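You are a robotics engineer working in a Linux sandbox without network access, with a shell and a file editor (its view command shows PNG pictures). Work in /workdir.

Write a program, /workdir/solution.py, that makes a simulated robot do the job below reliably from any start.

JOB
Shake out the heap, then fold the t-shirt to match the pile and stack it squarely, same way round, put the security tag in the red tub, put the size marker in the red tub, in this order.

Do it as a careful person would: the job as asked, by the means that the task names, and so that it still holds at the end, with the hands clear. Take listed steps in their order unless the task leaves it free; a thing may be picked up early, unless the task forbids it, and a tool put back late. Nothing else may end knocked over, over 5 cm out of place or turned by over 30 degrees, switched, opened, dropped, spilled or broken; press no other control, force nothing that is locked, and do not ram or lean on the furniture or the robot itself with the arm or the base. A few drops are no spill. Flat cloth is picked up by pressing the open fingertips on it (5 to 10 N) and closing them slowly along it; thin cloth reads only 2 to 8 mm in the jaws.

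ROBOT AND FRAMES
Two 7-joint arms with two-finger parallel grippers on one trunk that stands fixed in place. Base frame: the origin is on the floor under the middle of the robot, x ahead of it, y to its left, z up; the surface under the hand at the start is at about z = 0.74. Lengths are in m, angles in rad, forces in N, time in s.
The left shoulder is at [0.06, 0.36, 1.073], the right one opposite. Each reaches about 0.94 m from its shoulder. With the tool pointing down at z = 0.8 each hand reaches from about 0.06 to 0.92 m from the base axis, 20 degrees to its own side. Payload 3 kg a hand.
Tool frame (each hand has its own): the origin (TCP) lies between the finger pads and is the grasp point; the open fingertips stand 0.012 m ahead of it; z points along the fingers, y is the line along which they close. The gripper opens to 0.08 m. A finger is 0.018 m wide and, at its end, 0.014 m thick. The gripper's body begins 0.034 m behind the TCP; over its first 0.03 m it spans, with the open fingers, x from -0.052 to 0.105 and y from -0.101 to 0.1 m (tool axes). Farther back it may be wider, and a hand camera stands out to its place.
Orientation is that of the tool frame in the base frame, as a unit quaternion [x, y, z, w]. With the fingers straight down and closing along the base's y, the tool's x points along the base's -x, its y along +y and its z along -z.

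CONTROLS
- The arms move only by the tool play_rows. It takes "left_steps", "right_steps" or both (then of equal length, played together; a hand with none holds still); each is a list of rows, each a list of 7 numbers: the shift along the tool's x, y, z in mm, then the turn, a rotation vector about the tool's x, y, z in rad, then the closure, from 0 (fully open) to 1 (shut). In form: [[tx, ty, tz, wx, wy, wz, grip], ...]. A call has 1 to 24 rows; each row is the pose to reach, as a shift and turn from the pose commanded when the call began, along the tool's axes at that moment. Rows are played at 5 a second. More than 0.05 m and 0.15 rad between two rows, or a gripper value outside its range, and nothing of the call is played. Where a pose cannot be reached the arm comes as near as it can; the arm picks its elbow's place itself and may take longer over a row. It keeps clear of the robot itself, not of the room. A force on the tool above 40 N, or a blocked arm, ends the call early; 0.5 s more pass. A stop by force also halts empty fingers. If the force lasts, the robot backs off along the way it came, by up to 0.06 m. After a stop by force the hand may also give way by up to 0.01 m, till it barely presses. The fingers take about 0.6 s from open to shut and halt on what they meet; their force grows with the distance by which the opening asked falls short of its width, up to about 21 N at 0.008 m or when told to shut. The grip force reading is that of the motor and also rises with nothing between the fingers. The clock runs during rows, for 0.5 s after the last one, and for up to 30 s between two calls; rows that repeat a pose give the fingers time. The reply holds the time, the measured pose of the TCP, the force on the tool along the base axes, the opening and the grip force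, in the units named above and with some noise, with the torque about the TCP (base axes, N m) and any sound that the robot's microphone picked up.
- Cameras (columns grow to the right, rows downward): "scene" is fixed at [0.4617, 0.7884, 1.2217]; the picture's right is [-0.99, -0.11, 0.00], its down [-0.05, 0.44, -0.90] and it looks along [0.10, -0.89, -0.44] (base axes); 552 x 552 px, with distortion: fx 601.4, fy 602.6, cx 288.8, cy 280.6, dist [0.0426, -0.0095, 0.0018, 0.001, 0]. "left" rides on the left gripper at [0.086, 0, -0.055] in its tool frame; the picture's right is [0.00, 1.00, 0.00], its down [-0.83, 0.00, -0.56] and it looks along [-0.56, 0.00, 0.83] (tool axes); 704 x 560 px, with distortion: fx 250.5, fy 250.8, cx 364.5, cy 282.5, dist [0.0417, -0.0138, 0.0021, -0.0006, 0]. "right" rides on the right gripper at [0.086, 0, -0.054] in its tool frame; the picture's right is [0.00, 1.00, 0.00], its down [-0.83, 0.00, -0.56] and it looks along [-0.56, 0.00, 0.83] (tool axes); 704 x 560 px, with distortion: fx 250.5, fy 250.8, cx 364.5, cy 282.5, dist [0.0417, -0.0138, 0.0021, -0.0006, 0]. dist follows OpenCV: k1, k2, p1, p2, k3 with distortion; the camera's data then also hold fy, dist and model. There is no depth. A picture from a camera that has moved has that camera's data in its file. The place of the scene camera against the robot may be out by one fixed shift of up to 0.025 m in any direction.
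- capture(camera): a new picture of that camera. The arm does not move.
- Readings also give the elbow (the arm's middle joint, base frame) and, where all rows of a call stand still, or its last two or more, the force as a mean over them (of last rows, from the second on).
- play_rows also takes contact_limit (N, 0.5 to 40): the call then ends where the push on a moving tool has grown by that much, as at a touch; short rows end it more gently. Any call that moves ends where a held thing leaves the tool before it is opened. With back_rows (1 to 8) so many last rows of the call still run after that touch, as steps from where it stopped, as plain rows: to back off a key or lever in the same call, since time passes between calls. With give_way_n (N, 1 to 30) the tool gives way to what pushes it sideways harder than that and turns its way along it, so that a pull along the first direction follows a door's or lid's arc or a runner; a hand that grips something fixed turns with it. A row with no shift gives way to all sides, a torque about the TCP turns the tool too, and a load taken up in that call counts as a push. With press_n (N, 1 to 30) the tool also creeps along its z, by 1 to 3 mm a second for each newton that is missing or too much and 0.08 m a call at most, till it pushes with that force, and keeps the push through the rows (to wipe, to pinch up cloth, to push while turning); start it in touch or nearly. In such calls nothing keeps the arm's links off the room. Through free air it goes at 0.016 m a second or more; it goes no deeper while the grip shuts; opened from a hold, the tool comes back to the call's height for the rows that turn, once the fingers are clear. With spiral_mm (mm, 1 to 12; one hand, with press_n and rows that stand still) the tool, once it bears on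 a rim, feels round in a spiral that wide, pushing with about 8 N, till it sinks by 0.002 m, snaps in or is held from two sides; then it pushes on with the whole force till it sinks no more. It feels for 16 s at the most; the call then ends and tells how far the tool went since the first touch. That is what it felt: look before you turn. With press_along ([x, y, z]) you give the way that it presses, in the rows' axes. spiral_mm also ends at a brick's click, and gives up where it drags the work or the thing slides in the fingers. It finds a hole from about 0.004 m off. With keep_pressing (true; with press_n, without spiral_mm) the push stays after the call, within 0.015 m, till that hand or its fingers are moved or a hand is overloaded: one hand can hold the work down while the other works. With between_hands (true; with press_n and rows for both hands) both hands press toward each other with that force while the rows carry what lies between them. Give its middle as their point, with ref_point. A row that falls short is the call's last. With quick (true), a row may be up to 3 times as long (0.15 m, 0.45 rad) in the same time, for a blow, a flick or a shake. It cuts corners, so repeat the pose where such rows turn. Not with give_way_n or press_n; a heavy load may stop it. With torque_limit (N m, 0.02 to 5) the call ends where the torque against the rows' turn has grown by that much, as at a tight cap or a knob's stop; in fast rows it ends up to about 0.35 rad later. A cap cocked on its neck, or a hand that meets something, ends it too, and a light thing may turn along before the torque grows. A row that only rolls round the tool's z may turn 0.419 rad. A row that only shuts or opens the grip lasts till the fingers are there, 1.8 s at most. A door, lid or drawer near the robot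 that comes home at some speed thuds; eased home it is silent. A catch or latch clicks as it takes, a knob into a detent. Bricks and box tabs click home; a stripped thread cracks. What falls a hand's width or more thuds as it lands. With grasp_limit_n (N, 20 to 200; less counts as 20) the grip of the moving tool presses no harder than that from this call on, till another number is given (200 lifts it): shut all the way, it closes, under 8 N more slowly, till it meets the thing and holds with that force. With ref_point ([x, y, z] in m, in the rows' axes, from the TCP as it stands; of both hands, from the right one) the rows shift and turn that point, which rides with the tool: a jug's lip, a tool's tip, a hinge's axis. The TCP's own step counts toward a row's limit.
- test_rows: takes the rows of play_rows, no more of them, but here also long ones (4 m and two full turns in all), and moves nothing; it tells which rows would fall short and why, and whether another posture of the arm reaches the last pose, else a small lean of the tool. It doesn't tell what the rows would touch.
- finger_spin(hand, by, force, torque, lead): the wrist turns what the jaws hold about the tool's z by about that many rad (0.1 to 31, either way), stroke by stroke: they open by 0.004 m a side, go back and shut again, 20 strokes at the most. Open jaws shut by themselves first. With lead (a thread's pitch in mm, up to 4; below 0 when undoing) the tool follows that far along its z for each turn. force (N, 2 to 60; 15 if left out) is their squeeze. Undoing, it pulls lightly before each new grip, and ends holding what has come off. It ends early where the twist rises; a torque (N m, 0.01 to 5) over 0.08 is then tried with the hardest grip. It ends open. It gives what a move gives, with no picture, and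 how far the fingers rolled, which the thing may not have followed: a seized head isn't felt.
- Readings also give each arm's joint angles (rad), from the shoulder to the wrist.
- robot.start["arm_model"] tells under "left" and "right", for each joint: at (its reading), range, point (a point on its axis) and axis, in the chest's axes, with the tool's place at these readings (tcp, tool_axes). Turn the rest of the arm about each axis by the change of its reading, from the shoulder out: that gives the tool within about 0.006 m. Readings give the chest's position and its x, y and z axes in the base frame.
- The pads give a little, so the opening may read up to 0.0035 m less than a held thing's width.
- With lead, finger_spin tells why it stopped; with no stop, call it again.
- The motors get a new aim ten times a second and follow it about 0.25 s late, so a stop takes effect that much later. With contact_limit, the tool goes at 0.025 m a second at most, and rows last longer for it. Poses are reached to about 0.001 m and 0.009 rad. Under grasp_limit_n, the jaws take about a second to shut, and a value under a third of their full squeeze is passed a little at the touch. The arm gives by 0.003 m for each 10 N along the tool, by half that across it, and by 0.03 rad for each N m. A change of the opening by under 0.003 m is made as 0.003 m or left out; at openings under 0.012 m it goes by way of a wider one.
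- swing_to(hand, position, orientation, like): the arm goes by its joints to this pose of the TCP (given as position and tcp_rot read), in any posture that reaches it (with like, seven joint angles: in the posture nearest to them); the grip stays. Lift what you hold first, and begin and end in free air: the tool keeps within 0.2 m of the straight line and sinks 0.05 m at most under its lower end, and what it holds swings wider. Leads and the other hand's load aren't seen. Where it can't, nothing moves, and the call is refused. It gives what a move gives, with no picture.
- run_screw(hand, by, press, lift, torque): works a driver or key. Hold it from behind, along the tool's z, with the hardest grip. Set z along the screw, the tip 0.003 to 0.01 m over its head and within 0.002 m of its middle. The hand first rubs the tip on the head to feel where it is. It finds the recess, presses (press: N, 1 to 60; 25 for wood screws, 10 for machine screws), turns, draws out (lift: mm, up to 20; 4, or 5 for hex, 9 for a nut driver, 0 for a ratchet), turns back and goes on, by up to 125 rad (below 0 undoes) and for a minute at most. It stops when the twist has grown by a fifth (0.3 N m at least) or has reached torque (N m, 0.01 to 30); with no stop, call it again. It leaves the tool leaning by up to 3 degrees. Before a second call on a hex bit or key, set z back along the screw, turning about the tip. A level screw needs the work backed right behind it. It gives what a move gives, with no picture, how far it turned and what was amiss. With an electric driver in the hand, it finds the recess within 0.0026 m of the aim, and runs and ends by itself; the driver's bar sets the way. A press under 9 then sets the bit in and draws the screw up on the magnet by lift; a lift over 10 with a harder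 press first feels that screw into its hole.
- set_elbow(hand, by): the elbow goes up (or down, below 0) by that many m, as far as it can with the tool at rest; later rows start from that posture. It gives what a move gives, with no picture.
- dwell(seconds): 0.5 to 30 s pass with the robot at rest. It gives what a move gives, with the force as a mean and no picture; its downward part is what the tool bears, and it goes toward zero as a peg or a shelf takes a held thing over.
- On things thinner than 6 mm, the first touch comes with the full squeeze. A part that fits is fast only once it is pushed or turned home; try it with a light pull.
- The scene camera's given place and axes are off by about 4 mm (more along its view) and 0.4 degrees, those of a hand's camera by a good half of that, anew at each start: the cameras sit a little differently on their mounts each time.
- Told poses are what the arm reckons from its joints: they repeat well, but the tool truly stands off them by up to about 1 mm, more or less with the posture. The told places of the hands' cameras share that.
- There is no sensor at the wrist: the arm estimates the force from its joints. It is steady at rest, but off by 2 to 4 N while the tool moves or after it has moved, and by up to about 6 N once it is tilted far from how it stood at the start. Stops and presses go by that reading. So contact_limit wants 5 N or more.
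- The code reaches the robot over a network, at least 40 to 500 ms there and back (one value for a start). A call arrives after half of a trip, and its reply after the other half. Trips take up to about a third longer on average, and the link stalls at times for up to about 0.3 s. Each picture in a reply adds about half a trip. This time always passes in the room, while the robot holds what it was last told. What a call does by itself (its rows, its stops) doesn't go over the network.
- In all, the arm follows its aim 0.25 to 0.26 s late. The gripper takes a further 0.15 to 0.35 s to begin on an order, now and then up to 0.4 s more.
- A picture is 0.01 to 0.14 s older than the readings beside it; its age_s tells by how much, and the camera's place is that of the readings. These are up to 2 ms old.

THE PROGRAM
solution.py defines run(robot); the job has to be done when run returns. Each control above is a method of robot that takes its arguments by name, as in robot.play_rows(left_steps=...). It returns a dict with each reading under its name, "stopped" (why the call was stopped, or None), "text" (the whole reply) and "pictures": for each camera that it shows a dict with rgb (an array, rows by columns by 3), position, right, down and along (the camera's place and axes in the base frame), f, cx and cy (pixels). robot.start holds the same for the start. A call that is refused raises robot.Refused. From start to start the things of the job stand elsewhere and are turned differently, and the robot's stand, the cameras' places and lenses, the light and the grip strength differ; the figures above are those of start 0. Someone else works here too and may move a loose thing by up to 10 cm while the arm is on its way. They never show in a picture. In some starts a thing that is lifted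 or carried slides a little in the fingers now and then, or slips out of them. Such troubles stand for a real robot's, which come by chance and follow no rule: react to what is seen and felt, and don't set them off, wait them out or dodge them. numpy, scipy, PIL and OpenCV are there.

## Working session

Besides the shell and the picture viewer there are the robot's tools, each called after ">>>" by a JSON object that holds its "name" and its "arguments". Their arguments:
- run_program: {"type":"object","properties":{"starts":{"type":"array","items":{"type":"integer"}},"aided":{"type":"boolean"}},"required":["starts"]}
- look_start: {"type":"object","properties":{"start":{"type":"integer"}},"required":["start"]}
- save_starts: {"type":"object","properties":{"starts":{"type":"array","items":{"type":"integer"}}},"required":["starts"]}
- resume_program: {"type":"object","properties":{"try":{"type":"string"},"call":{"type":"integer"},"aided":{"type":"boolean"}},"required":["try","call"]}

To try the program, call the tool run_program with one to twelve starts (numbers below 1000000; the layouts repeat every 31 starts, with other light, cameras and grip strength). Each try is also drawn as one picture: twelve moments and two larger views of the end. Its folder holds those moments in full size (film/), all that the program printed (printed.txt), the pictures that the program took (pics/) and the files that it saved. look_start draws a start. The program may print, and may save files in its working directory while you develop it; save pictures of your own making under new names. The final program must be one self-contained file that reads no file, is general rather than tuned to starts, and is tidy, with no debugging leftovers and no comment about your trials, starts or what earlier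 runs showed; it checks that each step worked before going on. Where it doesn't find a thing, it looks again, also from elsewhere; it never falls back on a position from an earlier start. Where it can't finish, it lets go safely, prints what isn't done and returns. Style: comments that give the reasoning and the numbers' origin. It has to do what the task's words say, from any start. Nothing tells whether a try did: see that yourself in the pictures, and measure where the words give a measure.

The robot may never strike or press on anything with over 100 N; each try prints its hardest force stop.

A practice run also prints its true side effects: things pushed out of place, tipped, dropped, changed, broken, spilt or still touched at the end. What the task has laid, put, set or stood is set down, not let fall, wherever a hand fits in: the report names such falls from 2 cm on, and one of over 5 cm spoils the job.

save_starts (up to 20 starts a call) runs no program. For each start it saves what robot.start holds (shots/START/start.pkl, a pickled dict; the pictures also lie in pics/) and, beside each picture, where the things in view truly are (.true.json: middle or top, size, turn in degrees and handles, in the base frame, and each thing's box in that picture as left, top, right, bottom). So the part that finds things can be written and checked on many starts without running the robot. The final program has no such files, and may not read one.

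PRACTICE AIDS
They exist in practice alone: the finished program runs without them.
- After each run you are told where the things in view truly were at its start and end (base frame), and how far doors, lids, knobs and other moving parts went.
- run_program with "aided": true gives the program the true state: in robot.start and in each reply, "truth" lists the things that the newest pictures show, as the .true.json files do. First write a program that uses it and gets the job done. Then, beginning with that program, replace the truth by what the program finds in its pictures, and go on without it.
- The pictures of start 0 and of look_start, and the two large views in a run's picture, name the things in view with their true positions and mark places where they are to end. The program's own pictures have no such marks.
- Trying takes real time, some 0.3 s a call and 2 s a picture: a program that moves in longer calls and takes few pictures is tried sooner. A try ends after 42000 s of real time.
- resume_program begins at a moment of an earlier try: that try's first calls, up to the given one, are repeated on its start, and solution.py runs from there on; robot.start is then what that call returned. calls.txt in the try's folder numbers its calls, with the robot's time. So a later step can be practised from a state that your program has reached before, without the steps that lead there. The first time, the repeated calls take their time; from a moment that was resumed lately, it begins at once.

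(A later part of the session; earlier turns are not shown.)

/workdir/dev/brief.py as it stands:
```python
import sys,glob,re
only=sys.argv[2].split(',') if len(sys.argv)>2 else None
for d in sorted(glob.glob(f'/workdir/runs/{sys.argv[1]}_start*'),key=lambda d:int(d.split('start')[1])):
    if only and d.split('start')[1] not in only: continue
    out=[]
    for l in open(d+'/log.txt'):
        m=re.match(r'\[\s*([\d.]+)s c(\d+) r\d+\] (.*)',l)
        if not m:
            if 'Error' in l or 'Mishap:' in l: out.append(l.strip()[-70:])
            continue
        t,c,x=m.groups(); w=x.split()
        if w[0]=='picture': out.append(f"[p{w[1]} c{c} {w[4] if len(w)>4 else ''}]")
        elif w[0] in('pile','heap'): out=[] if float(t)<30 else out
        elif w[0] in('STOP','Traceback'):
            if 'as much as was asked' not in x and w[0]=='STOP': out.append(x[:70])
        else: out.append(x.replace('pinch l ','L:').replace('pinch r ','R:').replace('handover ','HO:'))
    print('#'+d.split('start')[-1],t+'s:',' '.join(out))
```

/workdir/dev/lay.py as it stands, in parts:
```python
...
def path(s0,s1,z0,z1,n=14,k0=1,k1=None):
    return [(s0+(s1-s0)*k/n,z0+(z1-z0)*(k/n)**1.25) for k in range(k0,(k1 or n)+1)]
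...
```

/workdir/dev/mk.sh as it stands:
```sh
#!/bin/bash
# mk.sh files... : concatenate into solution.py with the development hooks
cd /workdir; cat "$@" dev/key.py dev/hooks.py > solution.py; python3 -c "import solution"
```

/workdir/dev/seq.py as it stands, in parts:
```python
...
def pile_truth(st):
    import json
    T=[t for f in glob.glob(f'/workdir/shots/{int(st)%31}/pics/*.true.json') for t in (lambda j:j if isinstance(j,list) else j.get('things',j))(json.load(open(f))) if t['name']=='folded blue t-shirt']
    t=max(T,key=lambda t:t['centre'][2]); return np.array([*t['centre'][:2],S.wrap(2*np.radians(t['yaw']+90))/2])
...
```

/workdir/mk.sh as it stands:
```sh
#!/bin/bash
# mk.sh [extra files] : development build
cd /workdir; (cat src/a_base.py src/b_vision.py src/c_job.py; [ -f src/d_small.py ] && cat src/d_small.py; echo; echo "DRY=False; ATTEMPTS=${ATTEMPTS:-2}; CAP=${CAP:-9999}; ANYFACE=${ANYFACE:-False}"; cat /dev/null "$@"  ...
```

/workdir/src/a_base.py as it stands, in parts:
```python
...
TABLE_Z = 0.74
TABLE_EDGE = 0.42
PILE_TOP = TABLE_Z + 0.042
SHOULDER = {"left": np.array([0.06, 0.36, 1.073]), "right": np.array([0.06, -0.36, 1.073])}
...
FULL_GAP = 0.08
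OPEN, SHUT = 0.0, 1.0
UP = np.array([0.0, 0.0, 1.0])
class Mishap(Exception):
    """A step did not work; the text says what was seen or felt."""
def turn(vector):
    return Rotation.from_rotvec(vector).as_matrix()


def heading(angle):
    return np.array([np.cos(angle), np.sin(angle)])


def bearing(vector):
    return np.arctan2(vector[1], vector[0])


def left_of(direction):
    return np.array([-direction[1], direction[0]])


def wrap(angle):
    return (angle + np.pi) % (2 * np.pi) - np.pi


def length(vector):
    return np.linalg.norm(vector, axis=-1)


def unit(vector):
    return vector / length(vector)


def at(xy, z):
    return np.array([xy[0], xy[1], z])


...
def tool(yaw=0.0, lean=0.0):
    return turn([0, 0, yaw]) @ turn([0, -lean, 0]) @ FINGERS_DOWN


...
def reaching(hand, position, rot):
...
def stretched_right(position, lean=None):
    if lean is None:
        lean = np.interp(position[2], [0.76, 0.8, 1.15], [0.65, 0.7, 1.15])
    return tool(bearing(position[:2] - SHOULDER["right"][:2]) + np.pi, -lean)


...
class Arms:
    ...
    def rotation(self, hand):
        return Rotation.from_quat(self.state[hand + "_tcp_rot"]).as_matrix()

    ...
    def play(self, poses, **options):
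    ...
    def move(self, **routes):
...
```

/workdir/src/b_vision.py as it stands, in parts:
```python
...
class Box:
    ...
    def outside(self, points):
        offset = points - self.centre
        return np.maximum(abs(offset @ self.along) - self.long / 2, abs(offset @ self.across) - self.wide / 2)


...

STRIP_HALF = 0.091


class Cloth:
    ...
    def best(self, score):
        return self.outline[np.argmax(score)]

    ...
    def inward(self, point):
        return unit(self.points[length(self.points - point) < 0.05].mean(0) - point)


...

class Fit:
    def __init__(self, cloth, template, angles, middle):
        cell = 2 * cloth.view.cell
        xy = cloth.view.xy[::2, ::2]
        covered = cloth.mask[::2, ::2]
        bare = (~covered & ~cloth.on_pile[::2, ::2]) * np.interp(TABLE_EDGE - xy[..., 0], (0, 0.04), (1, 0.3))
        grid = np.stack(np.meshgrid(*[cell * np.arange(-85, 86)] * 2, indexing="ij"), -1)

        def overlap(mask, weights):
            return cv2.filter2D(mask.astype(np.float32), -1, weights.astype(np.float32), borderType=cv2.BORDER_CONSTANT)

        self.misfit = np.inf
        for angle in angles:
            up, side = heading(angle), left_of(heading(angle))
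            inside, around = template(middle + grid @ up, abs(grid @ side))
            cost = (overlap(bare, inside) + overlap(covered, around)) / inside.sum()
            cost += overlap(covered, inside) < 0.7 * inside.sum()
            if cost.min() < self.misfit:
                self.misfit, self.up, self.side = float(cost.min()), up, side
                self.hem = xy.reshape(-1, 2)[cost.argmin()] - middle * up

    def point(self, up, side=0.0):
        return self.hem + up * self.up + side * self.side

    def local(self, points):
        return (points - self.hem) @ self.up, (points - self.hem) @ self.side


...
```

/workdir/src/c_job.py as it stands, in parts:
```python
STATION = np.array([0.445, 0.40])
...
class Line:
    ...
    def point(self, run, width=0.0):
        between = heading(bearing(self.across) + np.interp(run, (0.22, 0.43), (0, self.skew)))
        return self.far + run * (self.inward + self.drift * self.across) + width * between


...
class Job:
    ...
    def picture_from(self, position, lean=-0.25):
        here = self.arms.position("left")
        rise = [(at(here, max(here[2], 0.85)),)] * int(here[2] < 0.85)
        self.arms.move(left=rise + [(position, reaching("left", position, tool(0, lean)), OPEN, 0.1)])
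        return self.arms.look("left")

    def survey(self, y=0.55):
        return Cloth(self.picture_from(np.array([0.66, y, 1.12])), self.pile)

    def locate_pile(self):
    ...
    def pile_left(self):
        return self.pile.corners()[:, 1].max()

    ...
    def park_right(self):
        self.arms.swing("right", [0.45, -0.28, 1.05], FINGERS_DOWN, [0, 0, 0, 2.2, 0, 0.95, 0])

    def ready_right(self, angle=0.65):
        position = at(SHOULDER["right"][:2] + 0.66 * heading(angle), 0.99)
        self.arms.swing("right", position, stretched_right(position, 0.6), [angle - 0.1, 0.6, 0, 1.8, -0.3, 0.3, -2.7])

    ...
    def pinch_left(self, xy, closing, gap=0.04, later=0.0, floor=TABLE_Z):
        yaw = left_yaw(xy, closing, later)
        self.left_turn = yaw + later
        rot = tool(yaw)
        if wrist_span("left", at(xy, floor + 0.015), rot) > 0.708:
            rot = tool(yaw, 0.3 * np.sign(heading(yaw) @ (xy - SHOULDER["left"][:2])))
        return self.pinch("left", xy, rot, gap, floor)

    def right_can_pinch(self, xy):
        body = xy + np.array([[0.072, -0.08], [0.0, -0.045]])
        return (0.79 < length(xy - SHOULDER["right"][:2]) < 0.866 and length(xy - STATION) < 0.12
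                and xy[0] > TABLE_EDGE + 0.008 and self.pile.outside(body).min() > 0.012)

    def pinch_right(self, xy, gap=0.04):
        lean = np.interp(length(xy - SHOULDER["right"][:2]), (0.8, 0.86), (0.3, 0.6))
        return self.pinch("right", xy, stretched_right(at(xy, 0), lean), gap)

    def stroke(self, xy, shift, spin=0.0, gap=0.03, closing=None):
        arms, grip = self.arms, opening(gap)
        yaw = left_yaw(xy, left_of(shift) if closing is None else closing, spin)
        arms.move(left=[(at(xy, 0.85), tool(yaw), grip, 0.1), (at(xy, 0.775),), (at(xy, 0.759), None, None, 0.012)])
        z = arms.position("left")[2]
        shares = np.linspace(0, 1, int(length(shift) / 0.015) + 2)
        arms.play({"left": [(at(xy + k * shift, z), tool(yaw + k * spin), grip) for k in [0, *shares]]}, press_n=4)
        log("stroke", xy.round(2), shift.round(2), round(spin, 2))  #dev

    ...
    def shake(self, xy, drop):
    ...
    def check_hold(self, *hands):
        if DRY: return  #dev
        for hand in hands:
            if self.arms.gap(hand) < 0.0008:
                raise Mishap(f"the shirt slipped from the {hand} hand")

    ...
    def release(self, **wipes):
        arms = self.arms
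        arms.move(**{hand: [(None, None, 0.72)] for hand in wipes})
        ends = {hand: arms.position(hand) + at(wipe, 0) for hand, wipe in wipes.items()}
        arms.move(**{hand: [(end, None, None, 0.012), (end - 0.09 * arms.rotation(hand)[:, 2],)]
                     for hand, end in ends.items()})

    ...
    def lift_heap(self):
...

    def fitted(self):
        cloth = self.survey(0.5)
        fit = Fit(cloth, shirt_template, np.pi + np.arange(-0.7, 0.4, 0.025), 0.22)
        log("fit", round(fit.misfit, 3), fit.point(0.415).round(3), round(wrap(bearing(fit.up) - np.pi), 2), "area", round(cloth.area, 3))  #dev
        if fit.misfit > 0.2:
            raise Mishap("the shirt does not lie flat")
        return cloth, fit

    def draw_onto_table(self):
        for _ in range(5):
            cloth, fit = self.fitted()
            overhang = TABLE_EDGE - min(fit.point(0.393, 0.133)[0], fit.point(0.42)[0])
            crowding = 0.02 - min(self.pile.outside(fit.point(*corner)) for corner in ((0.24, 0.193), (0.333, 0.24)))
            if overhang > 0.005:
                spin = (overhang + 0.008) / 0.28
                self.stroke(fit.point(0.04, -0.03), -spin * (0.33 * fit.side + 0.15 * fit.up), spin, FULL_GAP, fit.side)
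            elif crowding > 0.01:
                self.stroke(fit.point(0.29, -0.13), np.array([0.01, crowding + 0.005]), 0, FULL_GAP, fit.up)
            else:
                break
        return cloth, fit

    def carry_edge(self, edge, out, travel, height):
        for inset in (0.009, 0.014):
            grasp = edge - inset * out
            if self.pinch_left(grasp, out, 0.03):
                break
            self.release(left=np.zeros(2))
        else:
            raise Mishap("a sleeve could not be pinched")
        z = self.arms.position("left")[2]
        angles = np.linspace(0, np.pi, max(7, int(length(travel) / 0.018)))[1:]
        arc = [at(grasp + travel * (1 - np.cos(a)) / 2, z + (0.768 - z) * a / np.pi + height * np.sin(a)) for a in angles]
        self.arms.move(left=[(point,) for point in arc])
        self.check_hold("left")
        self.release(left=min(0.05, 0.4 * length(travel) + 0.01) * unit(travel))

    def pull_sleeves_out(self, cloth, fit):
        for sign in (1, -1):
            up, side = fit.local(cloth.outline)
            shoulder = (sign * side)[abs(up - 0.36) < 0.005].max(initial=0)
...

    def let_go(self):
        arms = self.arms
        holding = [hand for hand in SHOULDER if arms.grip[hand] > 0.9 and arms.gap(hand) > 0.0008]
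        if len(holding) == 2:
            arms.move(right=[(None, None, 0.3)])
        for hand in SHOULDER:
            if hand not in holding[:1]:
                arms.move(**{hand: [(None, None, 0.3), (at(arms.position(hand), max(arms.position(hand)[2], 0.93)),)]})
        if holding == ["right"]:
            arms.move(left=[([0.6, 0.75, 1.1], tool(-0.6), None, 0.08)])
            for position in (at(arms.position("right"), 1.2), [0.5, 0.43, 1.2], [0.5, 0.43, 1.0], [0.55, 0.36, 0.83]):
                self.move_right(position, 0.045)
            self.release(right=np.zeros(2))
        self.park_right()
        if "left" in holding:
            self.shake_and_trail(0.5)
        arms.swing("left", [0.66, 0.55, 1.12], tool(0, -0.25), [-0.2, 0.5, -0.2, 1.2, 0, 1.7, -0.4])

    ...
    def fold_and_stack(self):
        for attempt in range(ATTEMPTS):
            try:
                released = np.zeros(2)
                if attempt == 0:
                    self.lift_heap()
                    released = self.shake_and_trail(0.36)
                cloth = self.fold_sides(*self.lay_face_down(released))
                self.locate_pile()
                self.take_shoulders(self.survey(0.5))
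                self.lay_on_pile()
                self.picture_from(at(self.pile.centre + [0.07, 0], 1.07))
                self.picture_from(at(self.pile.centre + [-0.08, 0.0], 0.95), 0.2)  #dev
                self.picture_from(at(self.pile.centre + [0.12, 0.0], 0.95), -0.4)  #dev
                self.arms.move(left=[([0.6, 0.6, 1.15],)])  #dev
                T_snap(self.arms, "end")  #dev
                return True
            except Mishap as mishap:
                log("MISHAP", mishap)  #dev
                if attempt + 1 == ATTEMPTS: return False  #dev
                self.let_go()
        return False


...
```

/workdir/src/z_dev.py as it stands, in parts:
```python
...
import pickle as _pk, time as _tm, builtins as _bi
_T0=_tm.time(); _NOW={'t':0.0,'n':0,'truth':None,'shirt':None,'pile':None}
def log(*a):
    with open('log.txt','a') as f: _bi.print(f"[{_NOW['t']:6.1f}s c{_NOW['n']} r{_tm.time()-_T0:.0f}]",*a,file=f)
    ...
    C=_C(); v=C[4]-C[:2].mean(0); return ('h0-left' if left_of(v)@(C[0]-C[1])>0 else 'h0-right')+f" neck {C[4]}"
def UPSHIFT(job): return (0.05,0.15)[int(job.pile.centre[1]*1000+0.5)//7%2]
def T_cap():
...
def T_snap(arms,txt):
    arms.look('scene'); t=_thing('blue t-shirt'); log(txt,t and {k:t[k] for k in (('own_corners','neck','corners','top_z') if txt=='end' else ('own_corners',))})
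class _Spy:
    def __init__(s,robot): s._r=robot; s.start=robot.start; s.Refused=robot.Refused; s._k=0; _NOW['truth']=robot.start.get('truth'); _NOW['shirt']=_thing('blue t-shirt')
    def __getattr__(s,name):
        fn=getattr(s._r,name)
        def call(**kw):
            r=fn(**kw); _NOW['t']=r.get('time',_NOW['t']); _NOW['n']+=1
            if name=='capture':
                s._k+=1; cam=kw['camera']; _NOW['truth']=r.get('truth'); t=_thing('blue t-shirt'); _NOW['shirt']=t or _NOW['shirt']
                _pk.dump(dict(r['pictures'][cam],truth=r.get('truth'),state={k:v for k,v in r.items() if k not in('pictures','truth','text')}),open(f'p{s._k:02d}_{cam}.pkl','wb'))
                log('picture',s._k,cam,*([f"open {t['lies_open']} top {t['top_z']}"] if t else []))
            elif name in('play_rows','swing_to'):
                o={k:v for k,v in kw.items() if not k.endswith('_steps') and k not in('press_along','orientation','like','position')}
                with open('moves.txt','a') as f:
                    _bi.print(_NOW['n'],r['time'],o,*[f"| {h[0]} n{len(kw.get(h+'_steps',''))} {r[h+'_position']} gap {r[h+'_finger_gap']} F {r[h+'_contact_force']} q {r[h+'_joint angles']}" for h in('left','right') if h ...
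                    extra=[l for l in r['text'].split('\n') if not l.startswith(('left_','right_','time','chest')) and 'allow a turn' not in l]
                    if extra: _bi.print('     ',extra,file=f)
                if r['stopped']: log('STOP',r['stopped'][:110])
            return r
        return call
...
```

```bash
cd /workdir && cp src/c_job.py dev/c_job_032.py && python3 - <<'E'
s=open('src/b_vision.py').read()
s=s.replace('''class Fit:
''','''def packet_template(up, side):
    depth = np.clip(np.minimum(PACKET_LENGTH / 2 - abs(up - PACKET_LENGTH / 2), STRIP_HALF - side) / 0.02, -1, 1)
    depth *= (abs(up - PACKET_LENGTH / 2) < 0.16) & (side < 0.14)
    return np.maximum(depth, 0), np.maximum(-depth, 0)


class Fit:
''',1).replace("STRIP_HALF = 0.091","STRIP_HALF = 0.09\nPACKET_LENGTH = 0.213")
open('src/b_vision.py','w').write(s)
s=open('src/c_job.py').read()
a=s.index("    def fitted(self):"); b=s.index("    def let_go(self):")
s=s[:a]+'''    def fitted(self):
        cloth = self.survey(0.5)
        fit = Fit(cloth, shirt_template, np.pi + np.arange(-0.7, 0.4, 0.025), 0.22)
        log("fit", round(fit.misfit, 3), fit.point(0.415).round(3), round(wrap(bearing(fit.up) - np.pi), 2), "area", round(cloth.area, 3))  #dev
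        if fit.misfit > 0.27:
            raise Mishap("the shirt does not lie flat")
        return cloth, fit

    def draw_onto_table(self):
        turned = 0
        for _ in range(4):
            cloth, fit = self.fitted()
            overhang = TABLE_EDGE - min(fit.point(0.393, 0.133)[0], fit.point(0.415)[0])
            crowding = 0.03 - min(self.pile.outside(fit.point(*corner)) for corner in ((0.24, 0.193), (0.333, 0.24)))
            if overhang > 0.005 + 0.01 * turned:
                spin = min((overhang + 0.008) / 0.28, 0.22)
                self.stroke(fit.point(0.04, -0.03), -spin * (0.33 * fit.side + 0.15 * fit.up), spin, FULL_GAP, fit.side)
                turned += 1
            elif crowding > 0.008:
                self.stroke(fit.point(0.29, -0.13), np.array([0.01, crowding + 0.005]), 0, FULL_GAP, fit.up)
            else:
                break
        else:
            cloth, fit = self.fitted()
        if fit.misfit > 0.16:
            raise Mishap("the shirt does not lie flat")
        return cloth, fit

    def carry_over(self, travel, height, low):
        start = self.arms.position("left")
        angles = np.linspace(0, np.pi, max(7, int(length(travel) / 0.018)))[1:]
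        self.arms.move(left=[(at(start[:2] + travel * (1 - np.cos(a)) / 2,
                                 np.interp(a, (0, np.pi), (start[2], low)) + height * np.sin(a)),) for a in angles])
        self.check_hold("left")

    def carry_edge(self, edge, out, travel, height, low=0.768):
        for inset in (0.01, 0.016, 0.022):
            if self.pinch_left(edge - inset * out, out, 0.03):
                break
            self.release(left=np.zeros(2))
        else:
            raise Mishap("an edge could not be pinched")
        self.carry_over(travel, height, low)
        self.release(left=min(0.045, 0.4 * length(travel) + 0.01) * unit(travel))

    def pull_sleeves_out(self, cloth, fit):
        for sign in (1, -1):
            up, side = fit.local(cloth.outline)
            shoulder = (sign * side)[abs(up - 0.36) < 0.005].max(initial=0)
            tip = cloth.best(np.where(up > 0.15, sign * side, 0))
            log("shoulder", sign, round(shoulder, 3), np.round(fit.local(tip), 2))  #dev
            if 0.1 < shoulder < 0.16 and sign * fit.local(tip)[1] > 0.18:
                self.carry_edge(tip, -cloth.inward(tip), fit.point(0.335, sign * 0.235) - tip, 0.015)
                cloth, fit = self.fitted()
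        return cloth, fit

    def fold_sides(self, cloth, fit):
        half, hem_middle = STRIP_HALF, 0.0
        for sign, low in ((1, 0.768), (-1, 0.779)):
            out = sign * fit.side
            up, side = fit.local(cloth.points)
            cuff = cloth.points[np.argmax(np.where((up > 0.275) & (up < 0.32), sign * side, 0))]
            depth = sign * fit.local(cuff)[1] - half
            if depth < 0.045:
                raise Mishap("a sleeve is not where it should be")
            self.carry_edge(cuff, out, 0.1 * depth * fit.up - (2 * depth - 0.055) * out, 0.55 * depth - 0.006, low)
            cloth = self.survey(0.5)
            up, side = fit.local(cloth.outline)
            corner = cloth.best(np.where(up < 0.12, sign * side - 0.3 * up, -1))
            if sign * (fit.local(corner)[1] - hem_middle) > STRIP_HALF + 0.028:
                log("corner", np.round(fit.local(corner), 3))  #dev
                self.carry_edge(corner, unit(out - 0.4 * fit.up), fit.point(0.005, hem_middle + sign * 0.045) - corner, 0.04)
                cloth = self.survey(0.5)
                up, side = fit.local(cloth.outline)
            log("profile", sign, round(depth, 3), [int(1000 * (sign * side)[abs(up - h) < 0.015].max(initial=-0.1)) for h in (0.03, 0.1, 0.2, 0.28, 0.33, 0.38)])  #dev
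            edge = (sign * side)[(up > 0.25) & (up < 0.38)].max(initial=0)
            if edge > 0.14:
                raise Mishap("a sleeve did not fold in")
            half = np.clip(2 * STRIP_HALF + 0.002 - edge, 0.06, 0.1)
            hem_middle = side[up < 0.08].max(initial=0) - STRIP_HALF
        return cloth

    def fold_hem_up(self, cloth):
        arms = self.arms
        fit = Fit(cloth, strip_template, np.pi + np.arange(-0.7, 0.5, 0.03), 0.35)
        up, side = fit.local(cloth.points)
        end = up < up.min() + 0.05
        middle = (side[end].min() + side[end].max()) / 2
        hem = up[abs(side - middle) < 0.05].min()
        spot, goal = fit.point(hem + 0.016, middle), fit.point(0.395)
        log("strip", round(fit.misfit, 3), "w", [int(1000 * np.ptp(side[abs(up - h) < 0.01])) for h in (hem + 0.03, 0.2, 0.3, 0.36)], "hem", round(hem, 3), round(middle, 3), "V", VARIANT(self))  #dev
        way = unit(goal - spot)
        variant = VARIANT(self)
        for deeper in (0, 0.01):
            if self.pinch_left(spot + deeper * way, *((way, 0.04) if variant == 2 else (left_of(way), FULL_GAP))):
                break
            self.release(left=np.zeros(2))
        else:
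            raise Mishap("the hem could not be pinched")
        self.carry_over(goal - spot, 0.13, 0.78)
        if variant == 2:
            self.release(left=0.04 * way)
        elif variant == 1:
            here, rot = arms.position("left"), arms.rotation("left")
            arms.move(left=[(at(here, 0.765), None, None, 0.01)])
            here = arms.position("left")
            arms.play({"left": [(here, rot, grip) for grip in (1, 1, 0.8, 0.6, 0.4, 0.2, 0, 0, 0, 0)]}, press_n=3)
        else:
            arms.move(left=[(None, None, OPEN)])
        return self.survey(0.5)

    def shoulders(self, cloth):
        fit = Fit(cloth, packet_template, np.pi + np.arange(-0.7, 0.5, 0.03), PACKET_LENGTH / 2)
        up, side = fit.local(cloth.points)
        if fit.misfit > 0.3:
            raise Mishap("the folds have come undone")
        spots = [fit.point(up[abs(side - a) < 0.005].max(initial=0) - 0.021, a) for a in (0.07, -0.07)]
        log("packet", round(fit.misfit, 3), round(wrap(bearing(fit.up) - np.pi), 2), round(np.ptp(up), 3), round(np.ptp(side), 3), spots[0].round(3), spots[1].round(3))  #dev
        return fit, *spots

    def take_shoulders(self, cloth):
        for attempt in range(5):
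            fit, right, left = self.shoulders(cloth)
            if not self.right_can_pinch(right) or left[0] < TABLE_EDGE + 0.008:
                goal = np.array([STATION[0] + 0.005, max(STATION[1] - 0.005, self.pile_left() + 0.095)])
                spin = wrap(np.pi - 0.1 - bearing(fit.up))
                contact = fit.point(PACKET_LENGTH / 2)
                end = goal + turn(spin * UP)[:2, :2] @ (contact - right)
                self.stroke(contact, end - contact, spin, FULL_GAP, fit.side, TABLE_Z + 0.012)
            else:
                self.ready_right()
                if self.pinch_right(right, 0.046, TABLE_Z + 0.005):
                    break
                self.release(right=np.zeros(2))
                self.ready_right()
            cloth = self.survey(0.5)
        else:
            raise Mishap("the right shoulder could not be pinched")
        later = wrap(bearing(self.pile.along) - bearing(-fit.up))
        for deeper in (0, 0.008):
            if self.pinch_left(left - deeper * fit.up, fit.up, 0.046, later, TABLE_Z + 0.005):
                return
            self.release(left=np.zeros(2))
        raise Mishap("the left shoulder could not be pinched")

    def lay_on_pile(self):
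        arms, pile = self.arms, self.pile
        right, left = arms.position("right")[:2], arms.position("left")[:2]
        width, middle, facing = length(left - right), (left + right) / 2, bearing(left - right) - np.pi / 2
        rots = {hand: arms.rotation(hand) for hand in SHOULDER}

        def carry(*stops):
            routes = {"left": [], "right": []}
            for xy, z, angle, pace in stops:
                for hand, side in (("left", 1), ("right", -1)):
                    position = at(xy + side * width / 2 * left_of(heading(angle)), z)
                    spin = angle - facing
                    if hand == "right":
                        spin = min(spin, 0.5 + bearing(position - SHOULDER[hand]) - bearing(right - SHOULDER[hand][:2]))
                    routes[hand].append((position, reaching(hand, position, turn(spin * UP) @ rots[hand]), None, pace))
            arms.move(**routes)

        def over_pile(along, above, pace=0.025):
            return pile.centre + along * pile.along, PILE_TOP + above, bearing(pile.along), pace

        carry((middle, 0.79, facing, 0.02), (middle + [0.03, -0.015], 0.9, facing, 0.03),
              (middle + [0.04, -0.05], 1.02, facing, 0.03), *[over_pile(-0.12, 0.24, 0.035)] * 5)
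        self.check_hold("left", "right")
        T_snap(arms, "hang")  #dev
        carry(over_pile(-0.115, 0.19, 0.02), over_pile(-0.04, 0.16), over_pile(0.025, 0.11), over_pile(0.064, 0.042, 0.02),
              over_pile(0.064, 0.042))
        self.release(left=0.05 * pile.along, right=0.05 * pile.along)
        arms.move(right=[(arms.position("right") + [-0.05, -0.12, 0.05],)])
        self.park_right()

'''+s[b:]
s=s.replace("""    def pinch_right(self, xy, gap=0.04):""","""    def pinch_right(self, xy, gap=0.04, floor=TABLE_Z):""").replace("stretched_right(at(xy, 0), lean), gap)","stretched_right(at(xy, 0), lean), gap, floor)")
s=s.replace("def stroke(self, xy, shift, spin=0.0, gap=0.03, closing=None):","def stroke(self, xy, shift, spin=0.0, gap=0.03, closing=None, floor=TABLE_Z):")
s=s.replace("(at(xy, 0.775),), (at(xy, 0.759), None, None, 0.012)])","(at(xy, floor + 0.035),),\n                        (at(xy, floor + 0.019), None, None, 0.012)])")
s=s.replace("""                self.locate_pile()
                self.take_shoulders(self.survey(0.5))""","""                self.fold_hem_up(cloth)
                self.locate_pile()
                self.take_shoulders(self.survey(0.5))""")
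s=s.replace("""                self.picture_from(at(self.pile.centre + [-0.08, 0.0], 0.95), 0.2)  #dev
                self.picture_from(at(self.pile.centre + [0.12, 0.0], 0.95), -0.4)  #dev
""","")
open('src/c_job.py','w').write(s)
s=open('src/z_dev.py').read()
s=s.replace("def UPSHIFT(job): return (0.05,0.15)[int(job.pile.centre[1]*1000+0.5)//7%2]","def VARIANT(job): return VARS.get(_NOW.get('start'),0)")
s=s.replace("s._k=0;","s._k=0; _NOW['start']=_which(robot.start);")
s=s.replace("class _Spy:","""def _which(start):
    t=[t for t in start.get('truth') or [] if t['name']=='folded blue t-shirt']
    if not t: return None
    c=max(t,key=lambda t:t['centre'][2])['centre'][:2]
    return min(PILES,key=lambda k:length(np.array(PILES[k])-c))
class _Spy:""")
import json,glob,sys
sys.path.insert(0,'dev'); from seq import pile_truth
P={k:[round(float(x),3) for x in pile_truth(k)[:2]] for k in range(31)}
s=s.replace("_T0=_tm.time();",f"PILES={P}\n_T0=_tm.time();")
open('src/z_dev.py','w').write(s)
print(P)
E
sed -i 's/ANYFACE=${ANYFACE:-False}"/ANYFACE=${ANYFACE:-False}; VARS=dict(${VARS:-[]})"/' mk.sh
cat > src/dry.py <<'E'

DRY=True; ATTEMPTS=1
def run(robot):
    job=Job(robot); a=job.arms
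    def step(name,f,*x):
        try: f(*x); log('ok',name)
        except Mishap as m: log('FAIL',name,m)
    job.park_right(); job.locate_pile()
    job.lift_heap(); job.shake(np.array([0.6,0.5]),0.3); a.move(left=[([0.72,0.72,0.95],tool(-0.6)),([0.80,0.74,0.8],tool(-0.3,0.6)),(None,None,0.2),([0.66,0.55,0.95],tool(0))])
    step('hem',job.pinch_left,np.array([0.83,0.45]),np.array([0.2,1]),0.08); step('carry',job.carry_over,np.array([-0.38,0.05]),0.13,0.78)
    a.move(left=[(None,None,OPEN)]); job.picture_from(np.array([0.66,0.5,1.12]))
    job.ready_right()
    step('pr',job.pinch_right,np.array([0.45,0.40]),0.046); step('pl',job.pinch_left,np.array([0.464,0.539]),np.array([-1,0.1]),0.046,0.1); step('lay',job.lay_on_pile)
E
./mk.sh src/dry.py
```

```text
{0: [0.577, 0.088], 1: [0.571, 0.076], 2: [0.576, 0.022], 3: [0.576, 0.174], 4: [0.567, 0.143], 5: [0.583, 0.071], 6: [0.582, 0.057], 7: [0.571, 0.037], 8: [0.588, 0.135], 9: [0.578, 0.186], 10: [0.557, 0.06], 11: [0.579, 0.122], 12: [0.569, 0.121], 13: [0.583, -0.065], 14: [0.582, -0.05], 15: [0.57, 0.149], 16: [0.571, 0.157], 17: [0.594, 0.162], 18: [0.586, 0.181], 19: [0.582, 0.079], 20: [0.587, 0.129], 21: [0.571, 0.152], 22: [0.58, 0.161], 23: [0.617, 0.004], 24: [0.562, 0.152], 25: [0.578, 0.12], 26: [0.58, 0.041], 27: [0.575, 0.213], 28: [0.577, 0.066], 29: [0.577, 0.168], 30: [0.563, 0.09]}
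```

>>> {"name": "run_program", "arguments": {"starts": [13,27], "aided": true}}

```text
start 13: the program ran to its end; ended at 73 s after 30 calls; force stops 0; side effects: none; picture: runs/033_start13/film.png
truly, at the start (base frame, m): blue t-shirt middle [0.669, 0.293, 0.77], its own corners (two of the hem, then the upper outer ends) [[0.598, 0.285, 0.742], [0.653, 0.291, 0.741], [0.705, 0.191, 0.741], [0.609, 0.368, 0.741]], the middle of its top edge [0.755, 0.266, 0.744], 20% lying open; security tag middle [0.596, -0.206, 0.749], turned -172.0 degrees; red tub top [0.626, -0.321, 0.743], turned 93.0 degrees; size marker middle [0.482, -0.253, 0.75], turned -22.0 degrees; folded blue t-shirt middle [0.583, -0.065, 0.771], turned -84.0 degrees; folded blue t-shirt middle [0.594, -0.057, 0.75], turned -87.0 degrees; rim block pack middle [0.545, -0.599, 0.802], turned -85.0 degrees; red tub middle [0.626, -0.321, 0.762], turned 93.0 degrees; lint sheet pack middle [0.615, -0.599, 0.807], turned -86.0 degrees; lint sheet pack middle [0.545, -0.682, 0.807], turned -85.0 degrees; rim block pack middle [0.615, -0.682, 0.802], turned -94.0 degrees; display hook middle [0.735, -0.54, 0.807], turned -90.0 degrees
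truly, at the end (base frame, m): blue t-shirt middle [0.76, 0.72, 0.759], its own corners (two of the hem, then the upper outer ends) [[0.7, 0.724, 0.768], [0.765, 0.739, 0.756], [0.742, 0.574, 0.741], [0.6, 0.732, 0.743]], the middle of its top edge [0.702, 0.65, 0.742], 31% lying open; security tag middle [0.596, -0.206, 0.749], turned -172.0 degrees; red tub top [0.626, -0.321, 0.743], turned 93.0 degrees; size marker middle [0.482, -0.253, 0.75], turned -22.0 degrees; folded blue t-shirt middle [0.583, -0.065, 0.771], turned -84.0 degrees; folded blue t-shirt middle [0.594, -0.057, 0.75], turned -87.0 degrees; clothes basket middle [0.866, -0.087, 0.765], turned -91.0 degrees; red tub middle [0.626, -0.321, 0.762], turned 93.0 degrees; rim block pack middle [0.545, -0.599, 0.802], turned -85.0 degrees; lint sheet pack middle [0.615, -0.599, 0.807], turned -86.0 degrees

start 27: the program ran to its end; ended at 70 s after 29 calls; force stops 0; side effects: none; picture: runs/033_start27/film.png
truly, at the start (base frame, m): blue t-shirt middle [0.651, 0.468, 0.77], its own corners (two of the hem, then the upper outer ends) [[0.722, 0.476, 0.742], [0.666, 0.469, 0.741], [0.615, 0.569, 0.741], [0.711, 0.392, 0.741]], the middle of its top edge [0.564, 0.494, 0.744], 20% lying open; security tag middle [0.518, -0.095, 0.749], turned -92.0 degrees; red tub top [0.647, 0.01, 0.743], turned -88.0 degrees; size marker middle [0.548, -0.036, 0.75], turned -142.0 degrees; lint sheet pack middle [0.615, -0.399, 0.807], turned -86.0 degrees; rim block pack middle [0.545, -0.399, 0.802], turned -85.0 degrees; display hook middle [0.735, -0.34, 0.807], turned -90.0 degrees; folded blue t-shirt middle [0.575, 0.213, 0.771], turned -82.0 degrees; folded blue t-shirt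 middle [0.586, 0.224, 0.75], turned -84.0 degrees; display hook middle [0.735, -0.4, 0.807], turned -90.0 degrees; lint sheet pack middle [0.545, -0.482, 0.807], turned -85.0 degrees; rim block pack middle [0.615, -0.482, 0.802], turned -94.0 degrees; display hook middle [0.735, -0.46, 0.807], turned -90.0 degrees; red tub middle [0.647, 0.01, 0.762], turned -88.0 degrees
truly, at the end (base frame, m): blue t-shirt middle [0.745, 0.696, 0.761], its own corners (two of the hem, then the upper outer ends) [[0.88, 0.723, 0.742], [0.822, 0.717, 0.744], [0.607, 0.723, 0.741], [0.769, 0.602, 0.741]], the middle of its top edge [0.644, 0.628, 0.742], 30% lying open; security tag middle [0.518, -0.095, 0.749], turned -92.0 degrees; red tub top [0.647, 0.01, 0.743], turned -88.0 degrees; size marker middle [0.548, -0.036, 0.75], turned -142.0 degrees; folded blue t-shirt middle [0.575, 0.213, 0.771], turned -82.0 degrees; folded blue t-shirt middle [0.586, 0.224, 0.75], turned -84.0 degrees; rim block pack middle [0.545, -0.399, 0.802], turned -85.0 degrees; lint sheet pack middle [0.615, -0.399, 0.807], turned -86.0 degrees; clothes basket middle [0.858, 0.074, 0.765], turned -89.0 degrees; red tub middle [0.647, 0.01, 0.762], turned -88.0 degrees; lint sheet pack middle [0.545, -0.482, 0.807], turned -85.0 degrees; rim block pack middle [0.615, -0.482, 0.802], turned -94.0 degrees; display hook middle [0.735, -0.34, 0.807], turned -90.0 degrees; display hook middle [0.735, -0.4, 0.807], turned -90.0 degrees; display hook middle [0.735, -0.46, 0.807], turned -90.0 degrees
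```

```bash
cd /workdir; python3 dev/brief.py 033
```

```text
#13 72.8s: L:n:19 g0.0 ok hem ok carry [p4 c17 0.31] R:s2:33 g0.0 ok pr L:s3:23 g0.0 ok pl [p5 c25 0.31] hang {'own_corners': [[0.7, 0.724, 0.768], [0.765, 0.739, 0.756], [0.742, 0.574, 0.741], [0.6, 0.732, 0.743]]} ok lay
#27 69.6s: L:h0:11 g0.0 ok hem ok carry [p4 c17 0.3] R:n:29 g0.0 ok pr L:n:20 g0.0 ok pl [p5 c24 0.3] hang {'own_corners': [[0.88, 0.723, 0.742], [0.822, 0.717, 0.744], [0.607, 0.723, 0.741], [0.769, 0.602, 0.741]]} ok lay
```

```bash
cd /workdir && ATTEMPTS=1 ANYFACE=True CAP=60 VARS='[(0,0),(4,0),(11,0),(26,1),(1,1),(9,1),(23,1),(2,0),(3,2),(14,2),(24,2),(7,2)]' ./mk.sh; python3 dev/brief.py 028 | sed 's/\[p.*\] wide/ wide/' | cut -c1-60
```

```text
#0 202.6s:  wide area 0.104 depths 0.26 0.24 hem -0.0 [p6 c3
#1 173.3s:  wide area 0.101 depths 0.25 0.25 hem -0.0 [p7 c5
#2 204.2s:  wide area 0.052 depths 0.1 0.0 hem 28.0 [p14 c10
#3 162.6s:  wide area 0.072 depths 0.22 0.18 hem 0.6 [p8 c52
#4 165.8s:  wide area 0.105 depths 0.27 0.26 hem 0.2 [p7 c41
#9 170.2s:  wide area 0.09 depths 0.25 0.24 hem -0.0 [p8 c52
#11 168.5s:  wide area 0.103 depths 0.27 0.28 hem 0.0 [p7 c5
#13 315.4s:  wide area 0.099 depths 0.24 0.23 hem 0.5 [p14 c
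#14 141.2s:  wide area 0.106 depths 0.26 0.25 hem 0.3 [p7 c4
#16 203.7s:  wide area 0.102 depths 0.27 0.27 hem 0.0 [p7 c4
#18 174.7s:  wide area 0.078 depths 0.24 0.16 hem 39.4 [p10 
#23 155.8s:  wide area 0.095 depths 0.24 0.23 hem 0.0 [p8 c5
```

```bash
cd /workdir && ATTEMPTS=1 ANYFACE=True CAP=110 VARS='[(0,0),(4,0),(11,0),(26,1),(1,1),(9,1),(23,1),(5,0),(3,2),(14,2),(24,2),(7,2)]' ./mk.sh
```

```text
(no output)
```

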